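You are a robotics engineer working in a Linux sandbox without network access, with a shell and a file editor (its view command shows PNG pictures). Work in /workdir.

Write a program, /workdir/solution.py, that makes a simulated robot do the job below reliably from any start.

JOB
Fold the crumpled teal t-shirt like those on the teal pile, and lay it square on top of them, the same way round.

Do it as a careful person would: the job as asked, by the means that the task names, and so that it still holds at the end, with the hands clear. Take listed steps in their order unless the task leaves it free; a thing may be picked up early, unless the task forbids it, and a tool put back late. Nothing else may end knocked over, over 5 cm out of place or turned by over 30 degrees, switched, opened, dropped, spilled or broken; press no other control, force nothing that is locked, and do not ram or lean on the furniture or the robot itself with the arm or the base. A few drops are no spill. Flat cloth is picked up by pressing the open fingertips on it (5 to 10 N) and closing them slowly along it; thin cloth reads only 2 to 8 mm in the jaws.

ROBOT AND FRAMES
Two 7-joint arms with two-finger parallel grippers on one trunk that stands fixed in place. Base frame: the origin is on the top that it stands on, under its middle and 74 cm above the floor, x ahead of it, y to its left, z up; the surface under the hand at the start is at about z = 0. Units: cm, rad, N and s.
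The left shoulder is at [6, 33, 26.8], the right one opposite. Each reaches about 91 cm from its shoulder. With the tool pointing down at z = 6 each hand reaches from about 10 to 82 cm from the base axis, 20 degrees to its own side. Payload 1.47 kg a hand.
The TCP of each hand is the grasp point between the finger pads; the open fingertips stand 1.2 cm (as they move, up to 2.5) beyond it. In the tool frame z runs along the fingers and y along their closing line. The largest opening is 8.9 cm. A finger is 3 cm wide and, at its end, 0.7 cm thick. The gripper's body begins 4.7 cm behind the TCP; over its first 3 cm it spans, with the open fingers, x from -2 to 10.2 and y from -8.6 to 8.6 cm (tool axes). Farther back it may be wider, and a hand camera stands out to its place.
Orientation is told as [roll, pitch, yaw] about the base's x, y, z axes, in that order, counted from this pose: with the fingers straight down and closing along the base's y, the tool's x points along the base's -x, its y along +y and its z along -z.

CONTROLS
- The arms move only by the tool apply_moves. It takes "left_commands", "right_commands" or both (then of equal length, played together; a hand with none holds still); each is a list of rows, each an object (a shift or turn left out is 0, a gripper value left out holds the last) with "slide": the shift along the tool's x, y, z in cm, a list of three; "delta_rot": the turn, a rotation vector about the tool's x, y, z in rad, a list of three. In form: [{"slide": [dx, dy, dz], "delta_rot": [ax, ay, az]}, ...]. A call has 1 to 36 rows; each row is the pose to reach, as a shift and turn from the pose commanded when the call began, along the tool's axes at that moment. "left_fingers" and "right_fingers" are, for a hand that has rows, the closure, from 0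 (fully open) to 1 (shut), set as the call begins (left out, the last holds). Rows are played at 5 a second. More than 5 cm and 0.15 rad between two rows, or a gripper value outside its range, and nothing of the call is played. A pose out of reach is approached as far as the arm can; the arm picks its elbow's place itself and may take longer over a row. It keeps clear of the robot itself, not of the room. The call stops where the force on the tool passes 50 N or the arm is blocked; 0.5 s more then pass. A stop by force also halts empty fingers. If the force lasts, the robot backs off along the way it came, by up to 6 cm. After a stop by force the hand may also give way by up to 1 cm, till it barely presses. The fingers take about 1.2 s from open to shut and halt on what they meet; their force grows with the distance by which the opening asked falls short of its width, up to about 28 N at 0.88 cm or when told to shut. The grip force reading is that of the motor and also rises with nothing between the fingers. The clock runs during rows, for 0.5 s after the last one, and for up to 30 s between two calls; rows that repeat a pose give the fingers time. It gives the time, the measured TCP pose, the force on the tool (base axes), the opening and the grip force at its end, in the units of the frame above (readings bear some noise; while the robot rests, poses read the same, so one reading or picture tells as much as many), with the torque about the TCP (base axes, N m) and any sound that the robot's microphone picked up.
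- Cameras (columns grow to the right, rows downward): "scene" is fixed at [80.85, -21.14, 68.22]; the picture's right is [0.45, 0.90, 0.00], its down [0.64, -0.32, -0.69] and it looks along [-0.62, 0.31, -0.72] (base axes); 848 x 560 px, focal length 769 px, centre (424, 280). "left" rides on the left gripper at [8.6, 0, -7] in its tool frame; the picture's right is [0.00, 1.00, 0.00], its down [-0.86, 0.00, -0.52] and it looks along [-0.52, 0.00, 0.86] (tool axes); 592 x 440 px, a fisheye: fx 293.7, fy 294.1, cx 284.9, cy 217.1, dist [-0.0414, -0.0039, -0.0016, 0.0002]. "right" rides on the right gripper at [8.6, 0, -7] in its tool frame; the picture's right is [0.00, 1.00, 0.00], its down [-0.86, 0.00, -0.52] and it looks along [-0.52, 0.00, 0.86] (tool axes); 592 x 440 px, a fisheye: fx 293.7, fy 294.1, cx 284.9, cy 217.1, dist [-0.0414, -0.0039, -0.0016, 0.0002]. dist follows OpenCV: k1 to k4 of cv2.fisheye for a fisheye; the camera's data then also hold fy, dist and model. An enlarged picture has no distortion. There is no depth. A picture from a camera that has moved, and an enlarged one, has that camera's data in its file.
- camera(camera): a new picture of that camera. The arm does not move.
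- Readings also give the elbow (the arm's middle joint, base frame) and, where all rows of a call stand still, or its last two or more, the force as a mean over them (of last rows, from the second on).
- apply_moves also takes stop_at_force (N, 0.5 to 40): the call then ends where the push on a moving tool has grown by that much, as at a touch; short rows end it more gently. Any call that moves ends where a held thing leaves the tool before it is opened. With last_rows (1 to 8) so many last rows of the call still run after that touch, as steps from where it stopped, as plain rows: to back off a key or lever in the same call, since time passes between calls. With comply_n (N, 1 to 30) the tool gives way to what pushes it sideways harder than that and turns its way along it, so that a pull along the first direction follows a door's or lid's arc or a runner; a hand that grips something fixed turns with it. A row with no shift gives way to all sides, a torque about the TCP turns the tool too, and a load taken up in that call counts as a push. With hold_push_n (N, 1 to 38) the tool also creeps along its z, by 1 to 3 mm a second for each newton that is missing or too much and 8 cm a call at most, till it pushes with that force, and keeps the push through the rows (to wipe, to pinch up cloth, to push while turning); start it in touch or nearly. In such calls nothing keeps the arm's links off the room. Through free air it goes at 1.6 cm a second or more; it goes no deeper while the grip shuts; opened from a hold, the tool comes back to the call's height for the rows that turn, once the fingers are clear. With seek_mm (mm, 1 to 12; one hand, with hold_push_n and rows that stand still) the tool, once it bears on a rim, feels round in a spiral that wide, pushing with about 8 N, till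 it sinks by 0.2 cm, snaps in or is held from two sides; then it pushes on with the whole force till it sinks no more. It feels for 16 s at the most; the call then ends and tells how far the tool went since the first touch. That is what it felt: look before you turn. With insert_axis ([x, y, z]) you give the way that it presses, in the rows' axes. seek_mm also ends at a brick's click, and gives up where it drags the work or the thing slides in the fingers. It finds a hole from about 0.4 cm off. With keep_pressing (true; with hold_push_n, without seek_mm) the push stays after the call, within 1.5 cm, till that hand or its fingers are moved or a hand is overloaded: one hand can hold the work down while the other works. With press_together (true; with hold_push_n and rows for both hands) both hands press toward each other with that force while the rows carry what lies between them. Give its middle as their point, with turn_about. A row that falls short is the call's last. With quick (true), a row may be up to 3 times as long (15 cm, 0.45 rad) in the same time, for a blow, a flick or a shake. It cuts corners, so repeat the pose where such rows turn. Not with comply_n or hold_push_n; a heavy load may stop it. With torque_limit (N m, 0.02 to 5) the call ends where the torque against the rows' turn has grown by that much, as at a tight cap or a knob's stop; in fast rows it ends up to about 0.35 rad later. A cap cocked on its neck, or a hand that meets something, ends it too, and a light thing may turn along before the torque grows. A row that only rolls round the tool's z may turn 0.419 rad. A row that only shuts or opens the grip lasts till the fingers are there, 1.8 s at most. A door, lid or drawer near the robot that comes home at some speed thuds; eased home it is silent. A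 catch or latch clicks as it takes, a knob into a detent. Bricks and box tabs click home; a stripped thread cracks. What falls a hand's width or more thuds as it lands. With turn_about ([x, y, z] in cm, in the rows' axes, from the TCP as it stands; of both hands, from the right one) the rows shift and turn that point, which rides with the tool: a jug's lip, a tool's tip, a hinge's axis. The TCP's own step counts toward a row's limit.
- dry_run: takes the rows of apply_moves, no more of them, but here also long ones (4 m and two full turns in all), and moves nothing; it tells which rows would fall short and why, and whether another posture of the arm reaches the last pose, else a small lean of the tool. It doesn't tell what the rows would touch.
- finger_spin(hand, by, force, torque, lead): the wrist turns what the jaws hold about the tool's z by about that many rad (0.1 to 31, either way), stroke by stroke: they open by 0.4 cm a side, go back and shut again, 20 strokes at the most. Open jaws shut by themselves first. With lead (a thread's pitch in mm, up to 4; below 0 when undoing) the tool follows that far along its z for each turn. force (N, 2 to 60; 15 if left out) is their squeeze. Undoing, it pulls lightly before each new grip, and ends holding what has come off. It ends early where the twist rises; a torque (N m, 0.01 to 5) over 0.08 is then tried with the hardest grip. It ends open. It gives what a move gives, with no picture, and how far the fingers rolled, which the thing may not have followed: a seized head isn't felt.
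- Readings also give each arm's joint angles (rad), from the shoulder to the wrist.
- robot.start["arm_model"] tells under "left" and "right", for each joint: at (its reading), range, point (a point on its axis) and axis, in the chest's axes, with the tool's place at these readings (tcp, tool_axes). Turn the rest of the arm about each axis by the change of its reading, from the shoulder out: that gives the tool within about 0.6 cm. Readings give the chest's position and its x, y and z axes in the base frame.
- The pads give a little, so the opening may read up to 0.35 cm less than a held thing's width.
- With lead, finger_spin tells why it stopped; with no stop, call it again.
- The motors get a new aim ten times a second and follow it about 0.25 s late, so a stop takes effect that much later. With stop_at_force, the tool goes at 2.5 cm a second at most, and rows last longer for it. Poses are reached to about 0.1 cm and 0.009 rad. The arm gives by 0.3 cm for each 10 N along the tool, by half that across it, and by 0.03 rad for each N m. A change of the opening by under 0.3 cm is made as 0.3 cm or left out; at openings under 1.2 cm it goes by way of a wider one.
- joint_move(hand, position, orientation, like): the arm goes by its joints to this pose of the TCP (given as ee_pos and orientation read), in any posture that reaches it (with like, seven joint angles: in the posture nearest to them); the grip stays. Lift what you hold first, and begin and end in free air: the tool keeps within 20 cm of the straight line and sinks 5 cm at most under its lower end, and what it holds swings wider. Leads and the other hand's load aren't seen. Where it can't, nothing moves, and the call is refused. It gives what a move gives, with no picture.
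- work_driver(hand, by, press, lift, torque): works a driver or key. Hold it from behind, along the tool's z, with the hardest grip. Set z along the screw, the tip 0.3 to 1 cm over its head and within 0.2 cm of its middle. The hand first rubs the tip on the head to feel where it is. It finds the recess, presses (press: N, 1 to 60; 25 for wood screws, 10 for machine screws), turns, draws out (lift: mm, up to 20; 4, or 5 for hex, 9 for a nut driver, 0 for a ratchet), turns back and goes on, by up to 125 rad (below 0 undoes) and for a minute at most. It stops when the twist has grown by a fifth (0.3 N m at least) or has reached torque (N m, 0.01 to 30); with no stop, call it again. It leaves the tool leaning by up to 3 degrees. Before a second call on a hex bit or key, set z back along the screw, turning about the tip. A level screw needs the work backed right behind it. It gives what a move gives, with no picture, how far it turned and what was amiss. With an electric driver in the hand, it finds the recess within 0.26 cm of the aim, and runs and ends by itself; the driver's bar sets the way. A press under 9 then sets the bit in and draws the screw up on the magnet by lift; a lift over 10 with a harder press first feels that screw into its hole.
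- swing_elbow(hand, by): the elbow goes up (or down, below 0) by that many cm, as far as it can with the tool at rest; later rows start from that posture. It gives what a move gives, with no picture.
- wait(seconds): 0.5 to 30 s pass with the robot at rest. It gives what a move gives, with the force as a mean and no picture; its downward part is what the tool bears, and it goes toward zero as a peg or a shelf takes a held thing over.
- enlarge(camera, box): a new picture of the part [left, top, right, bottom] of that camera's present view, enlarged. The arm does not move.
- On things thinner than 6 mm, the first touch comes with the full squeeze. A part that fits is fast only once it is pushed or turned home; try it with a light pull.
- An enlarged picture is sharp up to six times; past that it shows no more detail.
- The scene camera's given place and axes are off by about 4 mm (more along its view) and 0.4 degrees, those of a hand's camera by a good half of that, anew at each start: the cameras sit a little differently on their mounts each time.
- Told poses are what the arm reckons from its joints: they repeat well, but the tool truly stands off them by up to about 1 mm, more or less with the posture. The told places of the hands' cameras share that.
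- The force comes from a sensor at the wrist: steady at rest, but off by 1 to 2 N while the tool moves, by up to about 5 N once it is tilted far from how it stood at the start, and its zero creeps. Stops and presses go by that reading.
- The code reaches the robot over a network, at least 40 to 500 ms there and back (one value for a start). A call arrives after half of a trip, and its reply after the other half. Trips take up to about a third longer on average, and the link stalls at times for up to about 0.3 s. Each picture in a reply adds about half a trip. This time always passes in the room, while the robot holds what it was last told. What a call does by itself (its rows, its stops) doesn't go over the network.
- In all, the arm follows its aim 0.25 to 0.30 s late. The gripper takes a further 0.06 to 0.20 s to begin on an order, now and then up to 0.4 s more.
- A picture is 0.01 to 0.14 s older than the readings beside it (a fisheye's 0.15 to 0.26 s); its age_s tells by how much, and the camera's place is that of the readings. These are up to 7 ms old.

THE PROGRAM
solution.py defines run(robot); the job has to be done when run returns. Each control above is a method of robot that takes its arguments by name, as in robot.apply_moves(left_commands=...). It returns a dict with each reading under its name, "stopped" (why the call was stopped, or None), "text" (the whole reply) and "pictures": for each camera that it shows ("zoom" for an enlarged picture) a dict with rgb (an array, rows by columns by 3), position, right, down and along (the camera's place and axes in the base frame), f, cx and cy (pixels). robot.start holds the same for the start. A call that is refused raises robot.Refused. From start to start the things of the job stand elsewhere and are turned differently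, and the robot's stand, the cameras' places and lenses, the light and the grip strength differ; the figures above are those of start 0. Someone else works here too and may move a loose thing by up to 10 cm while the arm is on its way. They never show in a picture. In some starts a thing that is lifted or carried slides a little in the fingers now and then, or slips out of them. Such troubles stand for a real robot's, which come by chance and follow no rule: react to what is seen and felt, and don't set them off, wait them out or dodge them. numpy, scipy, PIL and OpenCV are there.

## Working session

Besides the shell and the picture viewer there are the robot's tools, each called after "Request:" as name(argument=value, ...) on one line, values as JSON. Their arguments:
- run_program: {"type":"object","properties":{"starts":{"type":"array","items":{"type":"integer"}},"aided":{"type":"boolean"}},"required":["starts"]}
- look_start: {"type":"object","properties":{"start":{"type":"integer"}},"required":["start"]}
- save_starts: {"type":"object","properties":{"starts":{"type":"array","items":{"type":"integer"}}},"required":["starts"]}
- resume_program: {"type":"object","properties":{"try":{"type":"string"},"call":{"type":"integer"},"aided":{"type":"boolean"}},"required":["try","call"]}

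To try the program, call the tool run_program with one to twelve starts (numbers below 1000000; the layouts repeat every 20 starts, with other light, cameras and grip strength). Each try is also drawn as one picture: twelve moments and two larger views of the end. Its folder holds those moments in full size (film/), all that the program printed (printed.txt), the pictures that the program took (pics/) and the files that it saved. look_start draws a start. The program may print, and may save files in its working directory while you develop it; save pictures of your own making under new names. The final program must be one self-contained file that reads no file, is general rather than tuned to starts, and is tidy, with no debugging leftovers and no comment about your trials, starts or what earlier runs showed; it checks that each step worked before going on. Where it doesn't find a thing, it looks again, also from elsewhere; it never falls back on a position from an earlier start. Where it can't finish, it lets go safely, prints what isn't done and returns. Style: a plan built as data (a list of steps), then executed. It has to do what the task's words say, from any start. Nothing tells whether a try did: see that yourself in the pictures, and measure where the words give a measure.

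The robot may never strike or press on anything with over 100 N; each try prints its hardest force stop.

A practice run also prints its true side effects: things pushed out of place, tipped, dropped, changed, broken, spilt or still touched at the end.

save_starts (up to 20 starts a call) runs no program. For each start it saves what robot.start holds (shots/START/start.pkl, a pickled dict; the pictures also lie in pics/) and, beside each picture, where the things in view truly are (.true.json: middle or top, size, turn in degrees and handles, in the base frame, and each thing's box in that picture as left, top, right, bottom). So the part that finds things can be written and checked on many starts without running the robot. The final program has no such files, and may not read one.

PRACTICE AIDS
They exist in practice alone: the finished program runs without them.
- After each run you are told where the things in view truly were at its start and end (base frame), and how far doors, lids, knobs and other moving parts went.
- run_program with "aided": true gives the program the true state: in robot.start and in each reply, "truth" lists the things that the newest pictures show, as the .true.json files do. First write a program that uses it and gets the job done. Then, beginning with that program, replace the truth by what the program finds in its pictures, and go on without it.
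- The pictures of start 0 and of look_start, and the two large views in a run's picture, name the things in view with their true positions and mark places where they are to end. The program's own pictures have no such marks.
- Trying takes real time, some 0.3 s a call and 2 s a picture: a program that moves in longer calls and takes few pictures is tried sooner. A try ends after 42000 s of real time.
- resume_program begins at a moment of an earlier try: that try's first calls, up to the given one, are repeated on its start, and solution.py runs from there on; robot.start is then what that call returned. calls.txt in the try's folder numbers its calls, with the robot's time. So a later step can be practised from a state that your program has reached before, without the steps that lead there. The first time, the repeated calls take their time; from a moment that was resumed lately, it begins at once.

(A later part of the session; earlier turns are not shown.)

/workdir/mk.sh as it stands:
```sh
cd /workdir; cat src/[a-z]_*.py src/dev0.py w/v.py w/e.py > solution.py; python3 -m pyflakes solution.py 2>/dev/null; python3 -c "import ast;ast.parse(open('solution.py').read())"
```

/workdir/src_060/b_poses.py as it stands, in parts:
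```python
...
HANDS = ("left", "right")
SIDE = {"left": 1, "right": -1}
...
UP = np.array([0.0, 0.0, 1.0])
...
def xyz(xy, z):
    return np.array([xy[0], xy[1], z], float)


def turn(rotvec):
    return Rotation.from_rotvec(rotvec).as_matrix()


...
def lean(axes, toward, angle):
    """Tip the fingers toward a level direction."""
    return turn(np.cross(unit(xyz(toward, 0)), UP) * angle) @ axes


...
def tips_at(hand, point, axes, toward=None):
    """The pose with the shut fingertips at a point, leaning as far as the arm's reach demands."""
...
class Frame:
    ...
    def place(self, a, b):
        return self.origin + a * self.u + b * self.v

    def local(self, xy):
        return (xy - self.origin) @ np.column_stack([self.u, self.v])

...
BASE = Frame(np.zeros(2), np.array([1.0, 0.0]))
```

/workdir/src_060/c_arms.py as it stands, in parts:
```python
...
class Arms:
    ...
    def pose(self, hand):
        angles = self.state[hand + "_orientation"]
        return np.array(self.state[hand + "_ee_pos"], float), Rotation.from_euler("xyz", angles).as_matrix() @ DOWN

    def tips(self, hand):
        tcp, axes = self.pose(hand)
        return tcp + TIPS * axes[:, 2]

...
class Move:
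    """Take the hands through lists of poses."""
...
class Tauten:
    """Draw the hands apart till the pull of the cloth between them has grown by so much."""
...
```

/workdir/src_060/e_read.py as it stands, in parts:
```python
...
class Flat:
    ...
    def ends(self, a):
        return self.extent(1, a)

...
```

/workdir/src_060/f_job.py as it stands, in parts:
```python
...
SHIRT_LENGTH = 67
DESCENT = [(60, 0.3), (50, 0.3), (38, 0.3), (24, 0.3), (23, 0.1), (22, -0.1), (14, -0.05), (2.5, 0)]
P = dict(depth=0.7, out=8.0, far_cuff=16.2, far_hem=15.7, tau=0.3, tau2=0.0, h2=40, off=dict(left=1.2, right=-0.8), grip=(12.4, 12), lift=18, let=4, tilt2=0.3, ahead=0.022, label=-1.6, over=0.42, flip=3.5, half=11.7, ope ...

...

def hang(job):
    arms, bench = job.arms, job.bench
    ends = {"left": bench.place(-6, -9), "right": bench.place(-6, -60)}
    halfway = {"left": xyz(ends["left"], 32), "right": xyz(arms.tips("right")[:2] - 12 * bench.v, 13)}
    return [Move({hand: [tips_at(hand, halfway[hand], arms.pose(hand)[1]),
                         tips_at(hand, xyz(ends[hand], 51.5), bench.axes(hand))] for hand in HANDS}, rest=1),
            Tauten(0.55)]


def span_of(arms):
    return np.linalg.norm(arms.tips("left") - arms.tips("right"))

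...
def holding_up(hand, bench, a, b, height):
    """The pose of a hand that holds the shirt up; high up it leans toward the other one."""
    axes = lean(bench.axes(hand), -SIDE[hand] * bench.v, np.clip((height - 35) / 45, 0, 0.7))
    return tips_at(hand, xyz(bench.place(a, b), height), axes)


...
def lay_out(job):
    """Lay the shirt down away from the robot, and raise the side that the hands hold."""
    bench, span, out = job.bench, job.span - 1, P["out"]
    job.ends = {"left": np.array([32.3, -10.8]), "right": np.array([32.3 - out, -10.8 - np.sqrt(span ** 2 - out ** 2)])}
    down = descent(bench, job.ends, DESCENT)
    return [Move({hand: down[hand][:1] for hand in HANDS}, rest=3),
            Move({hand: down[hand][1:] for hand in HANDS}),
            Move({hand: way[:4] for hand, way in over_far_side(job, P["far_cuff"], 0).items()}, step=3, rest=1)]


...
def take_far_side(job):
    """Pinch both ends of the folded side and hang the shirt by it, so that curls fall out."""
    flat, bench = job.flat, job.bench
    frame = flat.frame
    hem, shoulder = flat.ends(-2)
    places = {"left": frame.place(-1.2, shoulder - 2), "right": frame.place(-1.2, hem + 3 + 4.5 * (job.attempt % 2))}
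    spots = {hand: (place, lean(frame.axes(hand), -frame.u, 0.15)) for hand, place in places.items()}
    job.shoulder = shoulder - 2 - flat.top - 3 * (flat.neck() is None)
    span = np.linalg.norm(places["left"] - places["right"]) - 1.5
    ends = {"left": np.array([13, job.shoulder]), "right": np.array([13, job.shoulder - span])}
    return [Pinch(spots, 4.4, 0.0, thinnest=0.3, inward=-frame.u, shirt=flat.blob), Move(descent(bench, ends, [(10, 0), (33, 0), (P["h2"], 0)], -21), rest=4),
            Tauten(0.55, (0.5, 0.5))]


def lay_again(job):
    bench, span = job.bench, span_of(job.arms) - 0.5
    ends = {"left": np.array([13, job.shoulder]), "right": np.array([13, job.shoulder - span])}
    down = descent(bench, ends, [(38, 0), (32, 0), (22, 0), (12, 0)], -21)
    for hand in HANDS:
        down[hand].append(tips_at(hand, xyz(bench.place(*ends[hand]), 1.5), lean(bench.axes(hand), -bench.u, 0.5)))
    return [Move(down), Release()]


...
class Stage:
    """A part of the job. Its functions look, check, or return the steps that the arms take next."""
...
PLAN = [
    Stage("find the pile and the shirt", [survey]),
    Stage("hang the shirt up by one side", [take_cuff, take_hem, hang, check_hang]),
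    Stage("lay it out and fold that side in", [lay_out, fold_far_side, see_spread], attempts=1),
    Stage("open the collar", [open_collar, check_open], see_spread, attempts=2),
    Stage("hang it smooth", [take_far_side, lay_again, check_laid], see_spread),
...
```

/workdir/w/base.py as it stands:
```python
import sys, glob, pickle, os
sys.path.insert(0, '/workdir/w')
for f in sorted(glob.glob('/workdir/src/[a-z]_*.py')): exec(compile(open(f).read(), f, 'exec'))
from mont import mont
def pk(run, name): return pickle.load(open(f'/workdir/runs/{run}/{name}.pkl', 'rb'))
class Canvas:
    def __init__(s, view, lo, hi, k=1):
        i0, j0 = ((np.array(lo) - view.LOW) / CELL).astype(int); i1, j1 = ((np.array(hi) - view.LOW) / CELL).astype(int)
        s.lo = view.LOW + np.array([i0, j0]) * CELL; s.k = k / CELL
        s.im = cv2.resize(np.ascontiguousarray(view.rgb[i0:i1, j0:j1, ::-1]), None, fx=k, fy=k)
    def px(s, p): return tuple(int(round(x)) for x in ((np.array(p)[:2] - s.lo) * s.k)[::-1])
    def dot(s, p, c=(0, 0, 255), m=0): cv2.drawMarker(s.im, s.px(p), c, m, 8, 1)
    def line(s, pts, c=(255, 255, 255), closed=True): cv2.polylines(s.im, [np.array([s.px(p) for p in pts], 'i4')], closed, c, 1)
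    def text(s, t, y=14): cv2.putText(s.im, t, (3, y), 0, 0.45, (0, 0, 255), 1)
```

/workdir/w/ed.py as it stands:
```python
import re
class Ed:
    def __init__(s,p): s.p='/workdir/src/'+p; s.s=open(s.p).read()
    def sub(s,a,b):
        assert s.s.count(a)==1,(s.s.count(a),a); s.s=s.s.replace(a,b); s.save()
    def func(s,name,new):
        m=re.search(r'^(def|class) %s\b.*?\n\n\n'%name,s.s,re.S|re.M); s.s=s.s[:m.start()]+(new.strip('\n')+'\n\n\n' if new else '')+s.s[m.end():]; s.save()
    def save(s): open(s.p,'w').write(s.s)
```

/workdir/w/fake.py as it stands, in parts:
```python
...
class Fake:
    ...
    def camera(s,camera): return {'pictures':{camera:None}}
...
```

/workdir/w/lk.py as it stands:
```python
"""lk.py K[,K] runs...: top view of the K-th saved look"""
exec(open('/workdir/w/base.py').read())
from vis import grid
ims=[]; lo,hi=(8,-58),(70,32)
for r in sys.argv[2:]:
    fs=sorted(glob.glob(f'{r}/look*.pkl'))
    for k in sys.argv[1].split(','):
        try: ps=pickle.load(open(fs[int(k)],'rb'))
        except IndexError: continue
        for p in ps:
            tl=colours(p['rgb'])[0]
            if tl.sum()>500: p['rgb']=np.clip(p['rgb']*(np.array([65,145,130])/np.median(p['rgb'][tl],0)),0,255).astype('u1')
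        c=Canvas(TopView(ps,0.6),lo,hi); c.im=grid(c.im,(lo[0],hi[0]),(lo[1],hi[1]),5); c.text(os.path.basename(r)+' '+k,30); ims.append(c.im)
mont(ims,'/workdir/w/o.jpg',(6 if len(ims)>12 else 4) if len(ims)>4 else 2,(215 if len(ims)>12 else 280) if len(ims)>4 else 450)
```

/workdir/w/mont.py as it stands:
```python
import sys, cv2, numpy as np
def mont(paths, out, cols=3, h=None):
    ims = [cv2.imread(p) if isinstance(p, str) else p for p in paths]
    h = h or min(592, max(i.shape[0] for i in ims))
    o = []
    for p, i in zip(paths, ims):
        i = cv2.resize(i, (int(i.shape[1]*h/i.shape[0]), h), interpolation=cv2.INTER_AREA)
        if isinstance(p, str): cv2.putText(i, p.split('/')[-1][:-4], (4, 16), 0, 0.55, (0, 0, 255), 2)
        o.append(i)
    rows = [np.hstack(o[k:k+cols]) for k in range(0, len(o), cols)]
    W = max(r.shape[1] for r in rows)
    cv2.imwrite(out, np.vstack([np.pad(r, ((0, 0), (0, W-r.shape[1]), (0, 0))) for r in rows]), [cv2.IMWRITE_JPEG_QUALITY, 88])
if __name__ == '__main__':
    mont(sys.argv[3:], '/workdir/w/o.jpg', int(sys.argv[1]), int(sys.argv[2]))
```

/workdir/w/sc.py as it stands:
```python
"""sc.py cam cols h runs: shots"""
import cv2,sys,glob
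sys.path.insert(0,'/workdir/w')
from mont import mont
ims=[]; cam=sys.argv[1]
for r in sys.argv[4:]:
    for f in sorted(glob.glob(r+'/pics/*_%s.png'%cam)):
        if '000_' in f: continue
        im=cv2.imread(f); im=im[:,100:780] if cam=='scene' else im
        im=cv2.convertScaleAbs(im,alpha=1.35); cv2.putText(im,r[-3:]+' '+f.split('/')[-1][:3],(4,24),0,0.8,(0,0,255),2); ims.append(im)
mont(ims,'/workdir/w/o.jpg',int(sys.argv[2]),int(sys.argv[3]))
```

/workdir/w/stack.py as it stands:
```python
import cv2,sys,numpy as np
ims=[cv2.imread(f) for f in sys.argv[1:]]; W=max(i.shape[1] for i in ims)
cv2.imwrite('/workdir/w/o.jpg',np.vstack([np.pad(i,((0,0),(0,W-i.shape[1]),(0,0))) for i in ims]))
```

View /workdir/w/o.jpg

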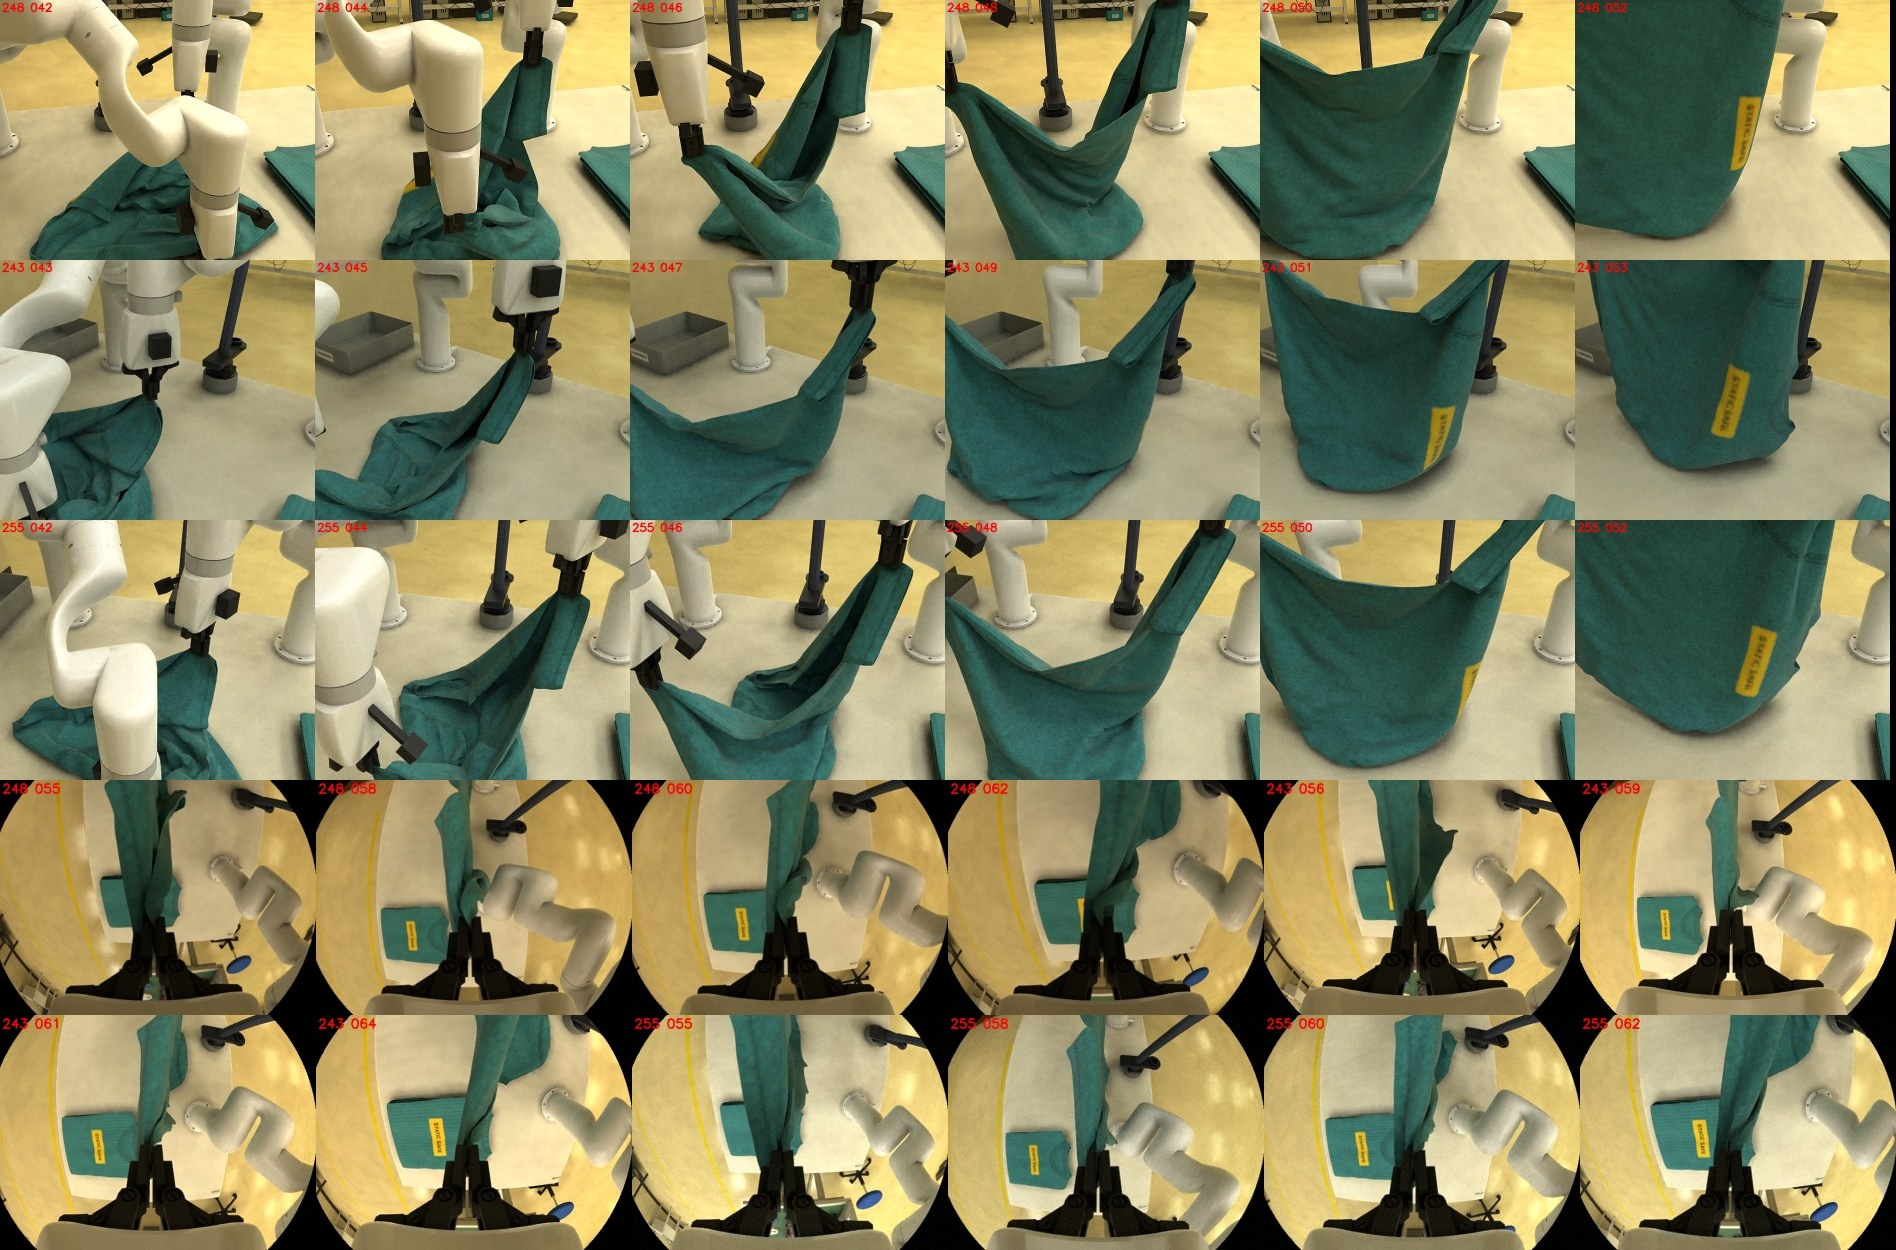

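```bash
cd /workdir && cat > w/v.py <<'E'
def vary():
    pass
class Shot:
    def __init__(s, *c): s.c = c or ("scene", "left")
    def do(self, arms):
        for c in self.c: arms.robot.camera(camera=c)
def at(job, l, r, yaw=0):
    ways = {"left": [holding_up("left", job.bench, *l)], "right": [holding_up("right", job.bench, *r)]}
    return ways
def filmB(job):
    s = job.span - 0.5
    out = []
    for rise in (8, 22):
        out += [Move(at(job, (-10, -6, 62), (-10, -6 - np.sqrt(s * s - rise ** 2), 62 + rise)), rest=2), Shot()]
    out += [Move(at(job, (-10, -6, 62), (-10, -30, 30)), rest=2), Shot()]
    out += [Move(at(job, (-10, -6, 62), (-10, -6 - np.sqrt(s * s - 64), 70)), rest=2), Shot()]
    return out
def filmA(job):
    bench, arms = job.bench, job.arms
    half = {"left": xyz(bench.place(-8, -12), 32), "right": xyz(arms.tips("right")[:2] - 4 * bench.v, 8)}
    return [Move({h: [tips_at(h, half[h], arms.pose(h)[1])] + at(job, (-6, -12, 62), (6, -28, 20))[h] for h in HANDS}), Shot(),
            Move(at(job, (-6, -9, 62), (-6, -45, 35))), Shot(), Move(at(job, (-10, -6, 62), (-10, -56.5, 70)), rest=2), Shot()]
def resume2(job):
    job.packet = None; job.arms.holding = set(HANDS)
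    PLAN[:] = [Stage("x", [check_hang, filmB] if job.arms.tips("right")[2] > 30 else [filmA], attempts=1)]
E
sh mk.sh
```

```text
(no output)
```

Request:
resume_program(try="060_start248", call=33)

```text
start 248: the program ran to its end; ended at 60 s after 9 calls; force stops 0; side effects: shirt is still touched; picture: runs/069_start248/film.png
truly, at the start (base frame, cm): teal t-shirt middle [43.0, 5.1, 2.0], its own corners (two of the hem, then the upper outer ends) [[55.2, 10.2, 0.2], [50.4, 12.1, 0.2], [50.7, 8.8, 0.5], [45.1, 11.9, 6.8]], the middle of its top edge [45.5, -19.5, 0.8], 26% lying open; folded teal t-shirt middle [42.0, 49.9, 2.9], turned 91.0 degrees; folded teal t-shirt middle [41.4, 50.7, 0.9], turned 89.0 degrees
truly, at the end (base frame, cm): teal t-shirt middle [33.3, -7.3, 38.3], its own corners (two of the hem, then the upper outer ends) [[33.6, -30.4, 67.9], [30.8, -30.2, 26.0], [32.0, -5.1, 0.3], [33.4, 21.8, 62.6]], the middle of its top edge [26.6, 14.6, 29.9], 11% lying open
```

Request:
resume_program(try="060_start255", call=33)

```text
start 255: the program ran to its end; ended at 56 s after 9 calls; force stops 0; side effects: shirt is still touched; picture: runs/070_start255/film.png
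truly, at the start (base frame, cm): teal t-shirt middle [48.3, 0.2, 2.0], its own corners (two of the hem, then the upper outer ends) [[61.4, 2.3, 0.2], [57.1, 5.2, 0.2], [56.7, 2.0, 0.5], [51.9, 6.3, 6.8]], the middle of its top edge [45.2, -24.4, 0.8], 26% lying open
truly, at the end (base frame, cm): teal t-shirt middle [33.2, -8.5, 37.8], its own corners (two of the hem, then the upper outer ends) [[34.7, -32.0, 68.5], [29.9, -27.7, 26.2], [30.6, -7.5, 0.1], [33.5, 21.0, 62.2]], the middle of its top edge [32.1, 17.5, 27.4], 10% lying open
```

Request:
resume_program(try="060_start248", call=35)

```text
start 248: the program ran to its end; ended at 70 s after 12 calls; force stops 0; side effects: shirt is still touched; picture: runs/071_start248/film.png
truly, at the start (base frame, cm): teal t-shirt middle [43.0, 5.1, 2.0], its own corners (two of the hem, then the upper outer ends) [[55.2, 10.2, 0.2], [50.4, 12.1, 0.2], [50.7, 8.8, 0.5], [45.1, 11.9, 6.8]], the middle of its top edge [45.5, -19.5, 0.8], 26% lying open; folded teal t-shirt middle [42.0, 49.9, 2.9], turned 91.0 degrees; folded teal t-shirt middle [41.4, 50.7, 0.9], turned 89.0 degrees
truly, at the end (base frame, cm): teal t-shirt middle [33.4, -7.4, 38.1], its own corners (two of the hem, then the upper outer ends) [[35.2, -32.3, 68.2], [30.8, -32.8, 25.3], [31.7, -4.3, 0.1], [33.4, 21.7, 62.6]], the middle of its top edge [27.5, 12.0, 29.7], 11% lying open
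```

```bash
cd /workdir; R=$(ls -d runs/* | tail -3); python3 w/sc.py scene 6 220 $R; cp w/o.jpg w/o1.jpg; sed -i "s/if cam=='scene' else im/if cam=='scene' else im[:300,110:470]/" w/sc.py; python3 w/sc.py left 6 222 $R; python3 w/stack.py w/o1.jpg w/o.jpg
```

```text
(no output)
```

View /workdir/w/o.jpg

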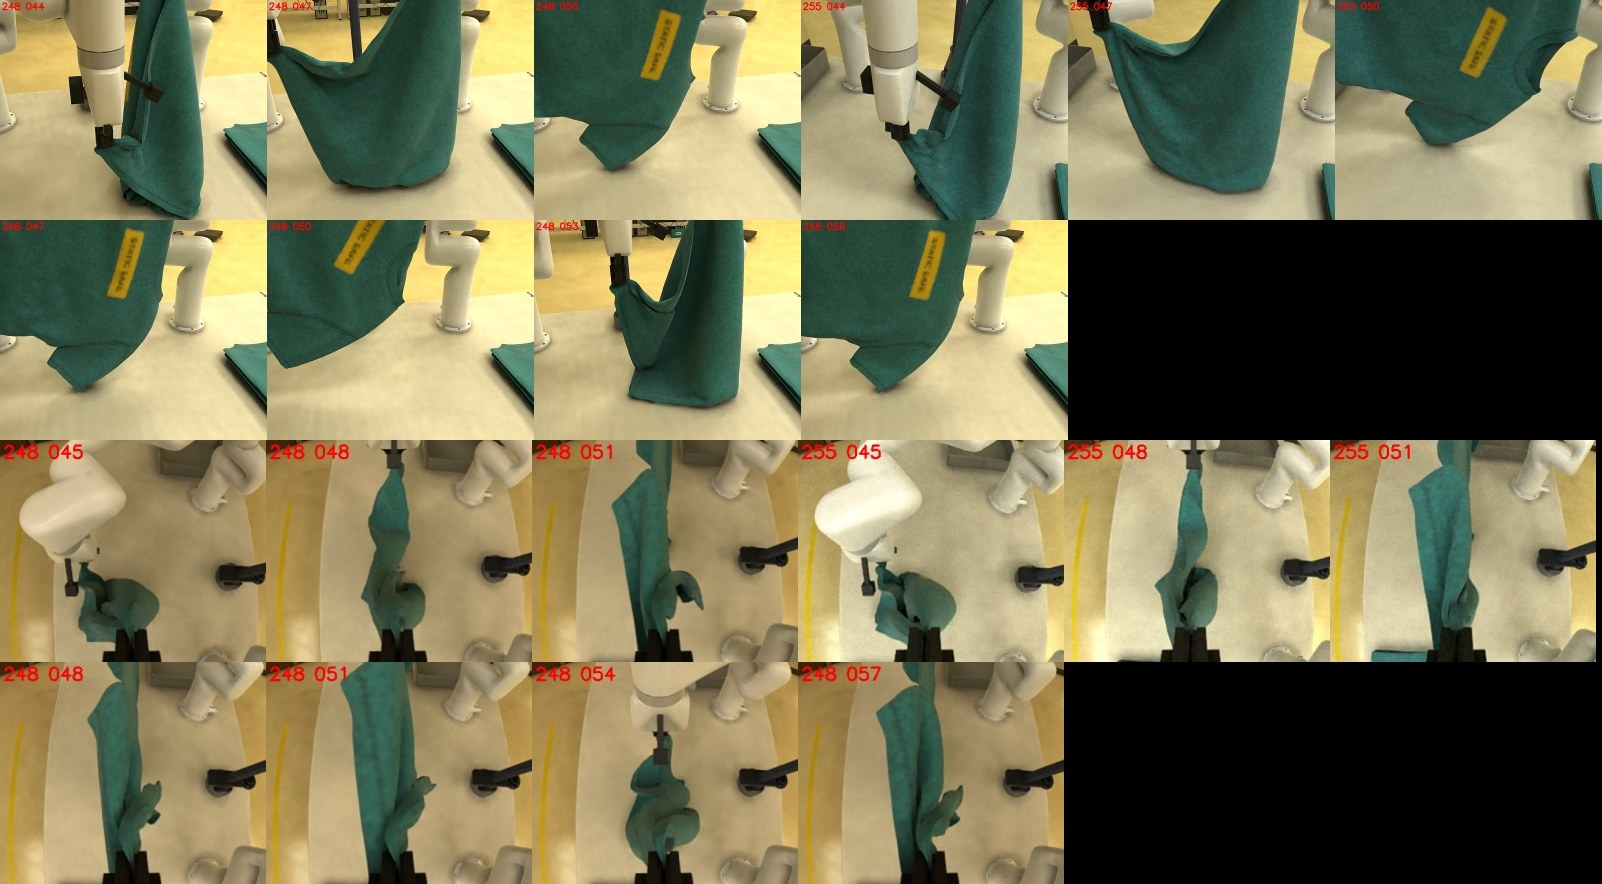

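```bash
cd /workdir/w && cat > x.py <<'E'
from ed import Ed
f=Ed('f_job.py')
f.func('hang','''
def hang(job):
    """Lift the cuff till the collar swings free, and only then spread the side."""
    arms, bench = job.arms, job.bench
    first = {"left": xyz(bench.place(-8, -12), 32), "right": xyz(arms.tips("right")[:2] - 4 * bench.v, 8)}
    stations = {"left": [(-6, -12, 62, P["twist"]), (-6, -6, 62, P["twist"]), (-10, 6, 61, P["twist2"])],
                "right": [(6, -28, 20), (-6, -42, 35), (-10, -44.5, 69)]}
    return [Move({hand: [tips_at(hand, first[hand], arms.pose(hand)[1])] + [holding_up(hand, bench, *station) for station in stations[hand]]
                  for hand in HANDS}, rest=2),
            Tauten(0.55)]
''')
f.func('holding_up','''
def holding_up(hand, bench, a, b, height, twist=0):
    """The pose of a hand that holds the shirt up; high up it leans toward the other one."""
    axes = lean(turn(UP * twist) @ bench.axes(hand), -SIDE[hand] * bench.v, np.clip((height - 35) / 45, 0, 0.7))
    return tips_at(hand, xyz(bench.place(a, b), height), axes)
''')
f.sub('P = dict(','P = dict(twist=-1.1, twist2=-1.1, ')
f.sub('Move({hand: down[hand][:1] for hand in HANDS}, rest=3)','Move({hand: down[hand][:1] for hand in HANDS}, rest=2)')
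E
python3 x.py; cd ..; cat > w/v.py <<'E'
def vary():
    pass
class Shot:
    def __init__(s, *c): s.c = c or ("scene", "left")
    def do(self, arms):
        for c in self.c: arms.robot.camera(camera=c)
def shot(job): return [Shot()]
def resume2(job):
    job.packet = None; job.arms.holding = set(HANDS)
    PLAN[:] = [Stage("x", [hang, check_hang, shot, lay_out, fold_far_side, see_spread], attempts=1)]
E
sh mk.sh
```

```text
(no output)
```

Request:
resume_program(try="060_start248", call=33)

```text
start 248: the program ran to its end; ended at 81 s after 14 calls; force stops 0; side effects: none; picture: runs/072_start248/film.png
truly, at the start (base frame, cm): teal t-shirt middle [43.0, 5.1, 2.0], its own corners (two of the hem, then the upper outer ends) [[55.2, 10.2, 0.2], [50.4, 12.1, 0.2], [50.7, 8.8, 0.5], [45.1, 11.9, 6.8]], the middle of its top edge [45.5, -19.5, 0.8], 26% lying open; folded teal t-shirt middle [42.0, 49.9, 2.9], turned 91.0 degrees; folded teal t-shirt middle [41.4, 50.7, 0.9], turned 89.0 degrees
truly, at the end (base frame, cm): teal t-shirt middle [41.1, -3.1, 0.9], its own corners (two of the hem, then the upper outer ends) [[51.0, -37.8, 1.6], [24.2, -28.5, 2.9], [25.6, 7.6, 0.1], [46.6, 16.3, 4.6]], the middle of its top edge [42.7, 20.2, 2.9], 63% lying open; folded teal t-shirt middle [42.0, 49.9, 2.9], turned 91.0 degrees
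```

Request:
resume_program(try="060_start255", call=33)

```text
start 255: the program ran to its end; ended at 79 s after 15 calls; force stops 0; side effects: none; picture: runs/073_start255/film.png
truly, at the start (base frame, cm): teal t-shirt middle [48.3, 0.2, 2.0], its own corners (two of the hem, then the upper outer ends) [[61.4, 2.3, 0.2], [57.1, 5.2, 0.2], [56.7, 2.0, 0.5], [51.9, 6.3, 6.8]], the middle of its top edge [45.2, -24.4, 0.8], 26% lying open
truly, at the end (base frame, cm): teal t-shirt middle [39.7, -5.2, 0.7], its own corners (two of the hem, then the upper outer ends) [[49.2, -40.2, 1.6], [23.4, -34.2, 1.4], [23.1, 4.3, 0.1], [40.7, 15.7, 2.6]], the middle of its top edge [41.7, 24.3, 0.2], 66% lying open; folded teal t-shirt middle [47.0, 44.9, 2.9], turned 91.0 degrees; folded teal t-shirt middle [46.4, 45.7, 0.9], turned 89.0 degrees
```

```bash
cd /workdir; R=$(ls -d runs/* | tail -2); for r in $R; do grep -h "collar at\|^flat\|reach\|span" $r/log.txt | cut -c1-150; done; grep "^#" $r/log.txt | head -5 | cut -c1-230; python3 w/sc.py scene 6 220 $R; cp w/o.jpg w/o1.jpg; python3 w/sc.py left 6 222 $R; cp w/o.jpg w/o2.jpg; python3 w/lk.py 0 $R; python3 w/stack.py w/o1.jpg w/o2.jpg w/o.jpg
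```

```text
span 52.7966284549841
collar at [-7.7  0.8] [ 3.1 -4.2] 17.820000000000007
flat Frame(origin=array([60.16, 25.8 ]), u=array([ 1.  , -0.02])) len 59.7 med 60.4 collar None -15.756600067185378 sides [[-38.2, -1.8], [-40.8, 0.2]
span 54.894586268396004
collar at [-10.9   1. ] [5.7 1.8] 14.660000000000005
flat Frame(origin=array([56.21, 26.6 ]), u=array([1.  , 0.02])) len 64.7 med 65.7 collar -14.419031819773627 -14.419031819773627 sides [[-33.8, -0.1],
#1 t=53 apply 33.5,32.9,63.1 o-0.52,0.25,0.41 F0.4,0.1,-0.5 w0.2 g25 j1.0,-0.4,-0.9,1.1,0.4,2.2,-2.4 e5,41,55 | 33.8,-20.4,70.8 o0.08,0.73,-1.52 F0.3,0.5,-0.9 w0.25 g25 j0.9,-0.2,-0.9,0.9,0.7,2.1,-1.1 e8,-37,56
#2 t=54 apply 33.5,33.9,63.1 o-0.53,0.25,0.41 F0.4,-0.5,-0.4 w0.2 g25 j1.0,-0.4,-1.0,1.0,0.4,2.2,-2.4 e6,42,55 | 33.7,-21.5,70.7 o0.08,0.73,-1.52 F0.2,0.8,-0.8 w0.25 g25 j0.9,-0.2,-0.9,0.9,0.8,2.2,-1.1 e8,-37,56
#3 t=55 apply 33.6,34.9,63.1 o-0.53,0.25,0.41 F0.1,-1.0,-0.2 w0.2 g25 j1.0,-0.3,-1.0,1.0,0.4,2.3,-2.4 e6,42,55 | 33.8,-22.5,70.8 o0.08,0.73,-1.52 F0.2,1.3,-1.0 w0.25 g25 j1.0,-0.2,-1.0,0.8,0.8,2.2,-1.1 e9,-37,56
#6 t=58 apply 16.0,34.7,62.1 o0.01,0.56,1.57 F0.4,-0.2,-0.4 w0.2 g25 j0.3,-0.7,-0.5,1.3,0.4,2.4,-1.3 e-7,39,53 | 16.0,-19.1,69.9 o0.00,0.70,-1.57 F0.4,0.4,-0.6 w0.25 g25 j0.7,-0.6,-0.2,1.3,0.5,2.1,-0.7 e-4,-43,53
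#7 t=66 apply 73.2,14.7,5.2 o-0.00,0.00,1.57 F0.0,-0.5,0.2 w0.2 g25 j0.2,1.0,0.0,1.0,-0.0,1.1,-1.3 e33,26,38 | 65.3,-38.6,5.1 o0.00,0.00,-1.57 F0.0,0.3,-0.2 w0.25 g25 j0.3,0.7,-0.5,1.7,0.4,0.9,-1.9 e28,-28,46
```

View /workdir/w/o.jpg

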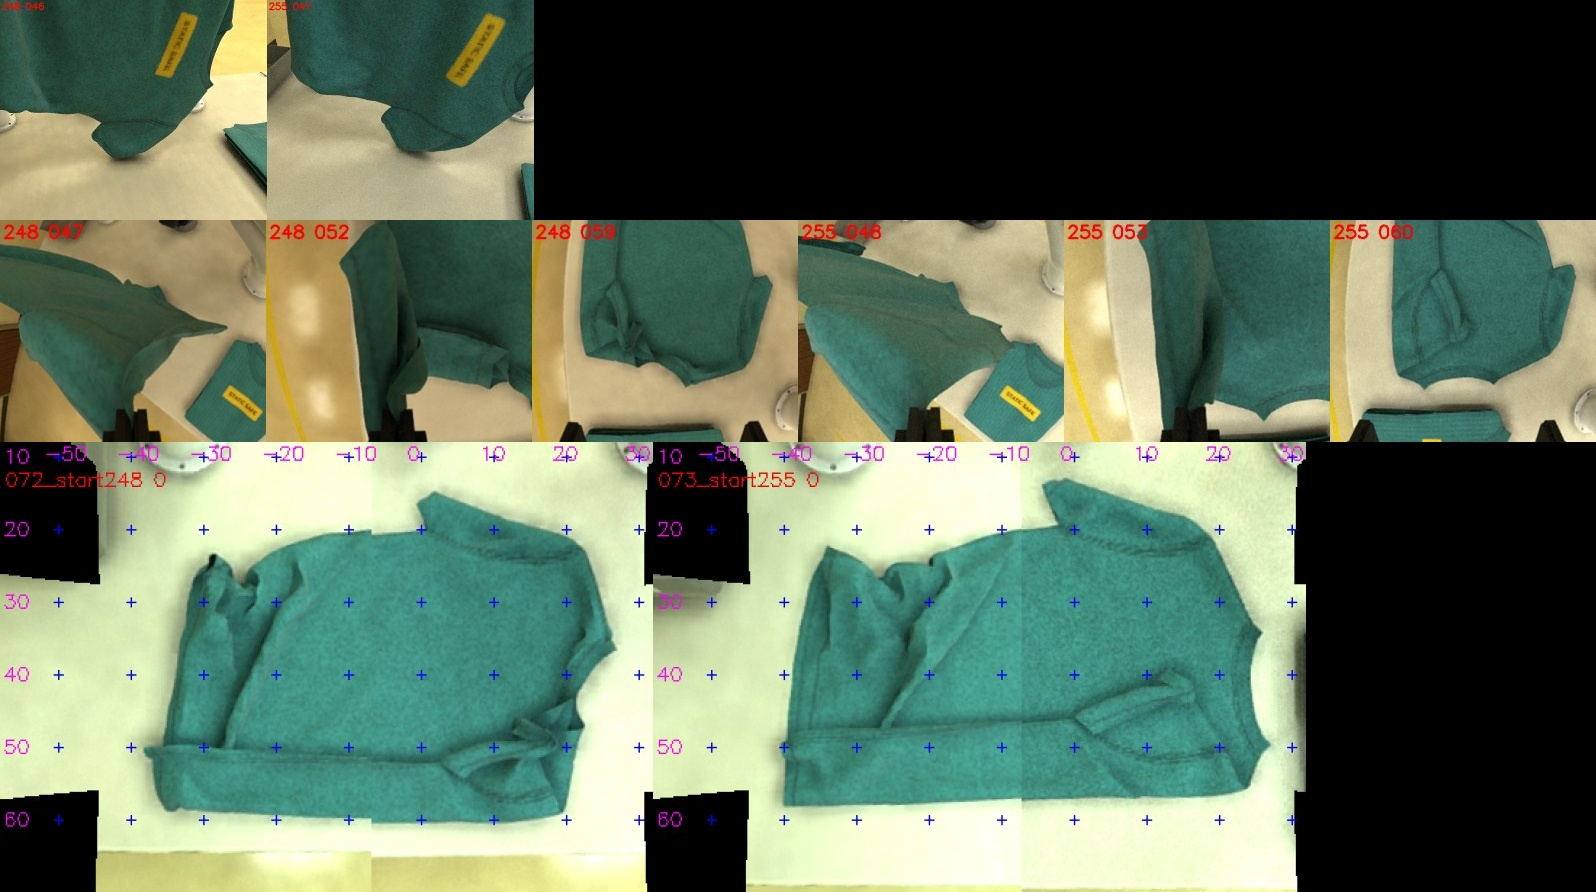

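```bash
cd /workdir/w && cat > x.py <<'E'
from ed import Ed
f=Ed('f_job.py')
f.func('descent','''
def descent(bench, ends, stations, nearest, twist=0):
    """Ways that roll the hanging shirt out on the table till the hands are at their ends.

    Each station is the left hand's height and a skew. With a skew, the collar's end comes down
    first and hangs in under its hand. The left hand's twist holds the shoulder open till it lies.
    """
    ways = {hand: [] for hand in HANDS}
    for left, skew in stations:
        way = np.array([np.cos(skew), -np.sin(skew)])
        heights = left, max(left + (ends["right"] - ends["left"]) @ way, 2.5)
        for hand, height, limit, turned in zip(HANDS, heights, nearest, (twist * np.interp(left, [14, 24], [0, 1]), 0)):
            a, b = ends[hand] - P["drag"] * height * way
            ways[hand].append(holding_up(hand, bench, max(a, limit), b, height, turned))
    return ways
''')
f.sub('down = descent(bench, job.ends, DESCENT)','down = descent(bench, job.ends, DESCENT, bench.local(BASE.origin)[0] + np.array([23, 16]), P["twist2"])')
f.sub('(P["h2"], 0)], -21)','(P["h2"], 0)], (-21, -21))')
f.sub('(12, 0)], -21)','(12, 0)], (-21, -21))')
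f.sub('twist=-1.1, twist2=-1.1','twist=-1.3, twist2=-1.3')
E
python3 x.py; cd ..; sh mk.sh
```

```text
(no output)
```

Request:
resume_program(try="060_start248", call=33)

```text
start 248: the program ran to its end; ended at 83 s after 15 calls; force stops 0; side effects: none; picture: runs/074_start248/film.png
truly, at the start (base frame, cm): teal t-shirt middle [43.0, 5.1, 2.0], its own corners (two of the hem, then the upper outer ends) [[55.2, 10.2, 0.2], [50.4, 12.1, 0.2], [50.7, 8.8, 0.5], [45.1, 11.9, 6.8]], the middle of its top edge [45.5, -19.5, 0.8], 26% lying open; folded teal t-shirt middle [42.0, 49.9, 2.9], turned 91.0 degrees; folded teal t-shirt middle [41.4, 50.7, 0.9], turned 89.0 degrees
truly, at the end (base frame, cm): teal t-shirt middle [41.7, -4.3, 0.8], its own corners (two of the hem, then the upper outer ends) [[50.4, -39.5, 0.8], [25.0, -30.9, 1.6], [19.7, 7.2, 0.1], [43.6, 15.7, 3.8]], the middle of its top edge [43.7, 25.1, 0.2], 64% lying open
```

Request:
resume_program(try="059_start228", call=33)

```text
start 228: the program ran to its end; ended at 73 s after 15 calls; force stops 0; side effects: none; picture: runs/075_start228/film.png
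truly, at the start (base frame, cm): teal t-shirt middle [43.0, 5.1, 2.0], its own corners (two of the hem, then the upper outer ends) [[55.2, 10.2, 0.2], [50.4, 12.0, 0.2], [50.7, 8.8, 0.5], [45.1, 11.9, 6.8]], the middle of its top edge [45.5, -19.5, 0.8], 26% lying open; folded teal t-shirt middle [42.0, 49.9, 2.9], turned 91.0 degrees
truly, at the end (base frame, cm): teal t-shirt middle [41.4, -4.0, 0.8], its own corners (two of the hem, then the upper outer ends) [[49.9, -39.2, 0.5], [33.8, -23.8, 0.2], [18.0, 6.8, 0.1], [44.4, 16.8, 2.9]], the middle of its top edge [43.4, 25.4, 0.2], 63% lying open
```

Request:
resume_program(try="059_start221", call=33)

```text
start 221: the program ran to its end; ended at 75 s after 17 calls; force stops 0; side effects: none; picture: runs/076_start221/film.png
truly, at the start (base frame, cm): teal t-shirt middle [46.5, -11.9, 2.0], its own corners (two of the hem, then the upper outer ends) [[59.4, -9.2, 0.2], [55.0, -6.4, 0.2], [54.7, -9.7, 0.5], [49.8, -5.6, 6.8]], the middle of its top edge [44.5, -36.6, 0.8], 26% lying open; folded teal t-shirt middle [42.0, 34.9, 2.9], turned 91.0 degrees; folded teal t-shirt middle [41.4, 35.7, 0.9], turned 89.0 degrees
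truly, at the end (base frame, cm): teal t-shirt middle [40.8, -15.0, 0.8], its own corners (two of the hem, then the upper outer ends) [[50.5, -50.1, 1.3], [23.9, -42.5, 0.2], [16.3, -5.0, 0.1], [41.0, 5.0, 3.3]], the middle of its top edge [42.6, 14.3, 0.2], 65% lying open; folded teal t-shirt middle [42.0, 34.9, 2.9], turned 91.0 degrees; folded teal t-shirt middle [41.4, 35.7, 0.9], turned 89.0 degrees
```

Request:
resume_program(try="059_start233", call=33)

```text
start 233: the program ran to its end; ended at 70 s after 15 calls; force stops 0; side effects: none; picture: runs/077_start233/film.png
truly, at the start (base frame, cm): teal t-shirt middle [47.3, 2.7, 2.0], its own corners (two of the hem, then the upper outer ends) [[60.5, 3.3, 0.2], [56.6, 6.7, 0.1], [55.8, 3.6, 0.5], [51.5, 8.4, 6.8]], the middle of its top edge [41.4, -21.3, 0.8], 26% lying open; folded teal t-shirt middle [47.0, 45.0, 2.9], turned 91.0 degrees
truly, at the end (base frame, cm): teal t-shirt middle [41.1, -4.4, 0.9], its own corners (two of the hem, then the upper outer ends) [[50.2, -39.3, 1.2], [28.3, -21.4, 4.5], [17.2, 5.0, 0.1], [43.3, 16.3, 2.9]], the middle of its top edge [42.5, 24.9, 0.2], 61% lying open; folded teal t-shirt middle [47.0, 45.0, 2.9], turned 91.0 degrees; folded teal t-shirt middle [46.4, 45.7, 0.9], turned 89.0 degrees
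```

```bash
cd /workdir; R=$(ls -d runs/* | tail -4); for r in $R; do grep -h "collar at\|^flat\|reach\|span" $r/log.txt | cut -c1-110; done; python3 w/sc.py left 12 130 $R; cp w/o.jpg w/o2.jpg; python3 w/lk.py 0 $R $r; python3 w/stack.py w/o2.jpg w/o.jpg
```

```text
span 54.78986127440793
collar at [-7.7  1.2] [7.3 2. ] 16.740000000000002
flat Frame(origin=array([58.98, 26.6 ]), u=array([ 1., -0.])) len 63.4 med 63.5 collar -14.982132398490496 -14
span 54.77591952649605
collar at [-8.5  1.4] [6.9 2.2] 16.42
flat Frame(origin=array([57.52, 27.6 ]), u=array([1.  , 0.03])) len 63.1 med 63.2 collar -14.523876638601841 -
span 54.596564829324315
collar at [-7.7 -0.2] [6.3 1.4] 15.620000000000005
flat Frame(origin=array([57.61, 15.8 ]), u=array([1.  , 0.01])) len 62.6 med 61.4 collar -14.91089684213462 -1
span 54.49632106663206
collar at [-9.5  1.4] [7.1 1.2] 15.819999999999997
flat Frame(origin=array([57.51, 26.8 ]), u=array([1.  , 0.02])) len 62.3 med 61.7 collar -15.215937394639683 -
```

View /workdir/w/o.jpg

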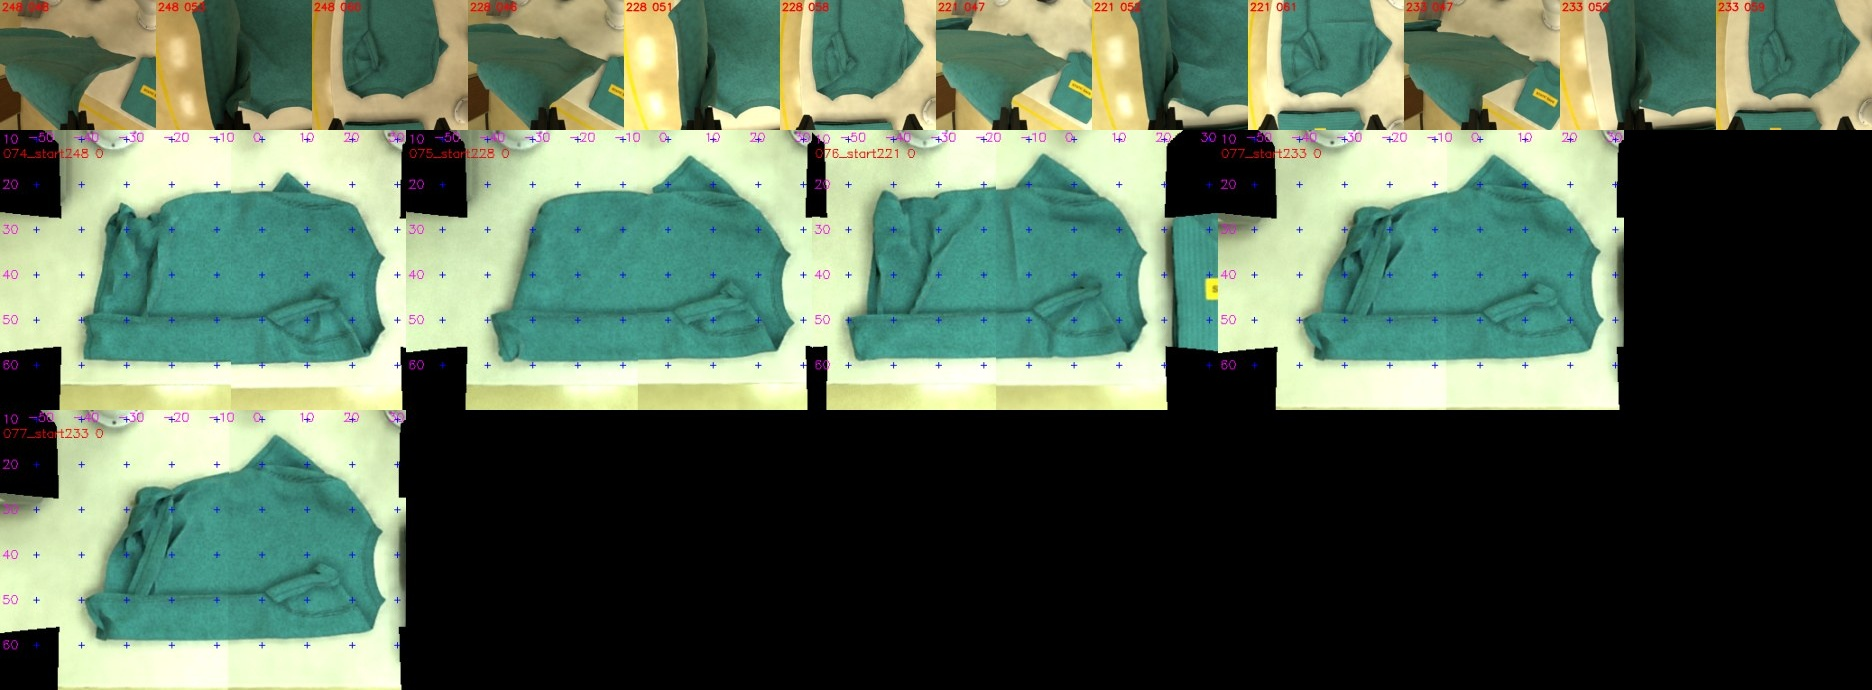

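```bash
cd /workdir/w && cat > x.py <<'E'
from ed import Ed
f=Ed('f_job.py')
f.sub('DESCENT = [(60, 0.3), (50, 0.3), (38, 0.3), (24, 0.3), (23, 0.1), (22, -0.1), (14, -0.05), (2.5, 0)]','DESCENT = [(61, 0.13), (50, 0.13), (38, 0.13), (24, 0.13), (22, -0.1), (14, -0.05), (2.5, 0)]')
f.sub('(-10, 6, 61, P["twist2"])','(-10, -3, 62, P["twist2"])')
f.sub('(-6, -6, 62, P["twist"])','(-6, -9, 62, P["twist"])')
f.sub('(-6, -42, 35), (-10, -44.5, 69)','(-6, -45, 35), (-10, -54, 61)')
E
python3 x.py; cd ..; sh mk.sh
```

```text
(no output)
```

Request:
resume_program(try="060_start248", call=33)

```text
start 248: the program ran to its end; ended at 82 s after 15 calls; force stops 0; side effects: none; picture: runs/078_start248/film.png
truly, at the start (base frame, cm): teal t-shirt middle [43.0, 5.1, 2.0], its own corners (two of the hem, then the upper outer ends) [[55.2, 10.2, 0.2], [50.4, 12.1, 0.2], [50.7, 8.8, 0.5], [45.1, 11.9, 6.8]], the middle of its top edge [45.5, -19.5, 0.8], 26% lying open; folded teal t-shirt middle [42.0, 49.9, 2.9], turned 91.0 degrees; folded teal t-shirt middle [41.4, 50.7, 0.9], turned 89.0 degrees
truly, at the end (base frame, cm): teal t-shirt middle [40.8, -5.0, 0.8], its own corners (two of the hem, then the upper outer ends) [[50.8, -39.7, 1.4], [23.9, -38.0, 1.5], [18.1, 4.7, 0.1], [42.7, 15.7, 4.1]], the middle of its top edge [41.7, 17.4, 2.0], 66% lying open
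```

Request:
resume_program(try="059_start228", call=33)

```text
start 228: the program ran to its end; ended at 70 s after 15 calls; force stops 0; side effects: none; picture: runs/079_start228/film.png
truly, at the start (base frame, cm): teal t-shirt middle [43.0, 5.1, 2.0], its own corners (two of the hem, then the upper outer ends) [[55.2, 10.2, 0.2], [50.4, 12.0, 0.2], [50.7, 8.8, 0.5], [45.1, 11.9, 6.8]], the middle of its top edge [45.5, -19.5, 0.8], 26% lying open; folded teal t-shirt middle [42.0, 49.9, 2.9], turned 91.0 degrees
truly, at the end (base frame, cm): teal t-shirt middle [41.2, -4.6, 0.7], its own corners (two of the hem, then the upper outer ends) [[49.2, -38.9, 2.5], [30.5, -35.8, 0.2], [19.7, 5.0, 0.1], [46.4, 16.8, 2.6]], the middle of its top edge [43.3, 24.8, 0.8], 67% lying open
```

Request:
resume_program(try="059_start233", call=33)

```text
start 233: the program ran to its end; ended at 72 s after 15 calls; force stops 0; side effects: none; picture: runs/080_start233/film.png
truly, at the start (base frame, cm): teal t-shirt middle [47.3, 2.7, 2.0], its own corners (two of the hem, then the upper outer ends) [[60.5, 3.3, 0.2], [56.6, 6.7, 0.1], [55.8, 3.6, 0.5], [51.5, 8.4, 6.8]], the middle of its top edge [41.4, -21.3, 0.8], 26% lying open; folded teal t-shirt middle [47.0, 45.0, 2.9], turned 91.0 degrees
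truly, at the end (base frame, cm): teal t-shirt middle [40.5, -5.2, 0.8], its own corners (two of the hem, then the upper outer ends) [[49.6, -39.5, 1.2], [23.9, -39.8, 0.2], [17.9, 3.3, 0.2], [41.3, 15.6, 4.0]], the middle of its top edge [42.5, 24.2, 0.2], 67% lying open; folded teal t-shirt middle [47.0, 45.0, 2.9], turned 91.0 degrees; folded teal t-shirt middle [46.4, 45.7, 0.9], turned 89.0 degrees
```

```bash
cd /workdir; R=$(ls -d runs/* | tail -3); for r in $R; do grep -h "collar at\|^flat\|reach\|span" $r/log.txt | cut -c1-110; done; python3 w/sc.py left 12 130 $R; cp w/o.jpg w/o2.jpg; sed -i 's/if len(ims)>4 else 2,/if len(ims)>2 else 2,/; s/if len(ims)>4 else 450/if len(ims)>2 else 400/' w/lk.py; python3 w/lk.py 0 $R; python3 w/stack.py w/o2.jpg w/o.jpg
```

```text
span 54.82970511480726
collar at [-8.3 -0.6] [ 4.7 -5.8] 16.340000000000003
flat Frame(origin=array([58.06, 24.2 ]), u=array([1.  , 0.01])) len 62.7 med 63.5 collar None -13.459826301173
span 54.77639428142332
collar at [-9.1  1.2] [ 5.5 -2.6] 17.300000000000004
flat Frame(origin=array([58.39, 26.  ]), u=array([1.  , 0.01])) len 63.9 med 65.1 collar None -15.191320624654
span 54.648968894489784
collar at [-9.7  1. ] [5.9 1. ] 15.380000000000006
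flat Frame(origin=array([57.53, 25.6 ]), u=array([1.  , 0.02])) len 63.6 med 64.8 collar -14.73330901613778 -1
```

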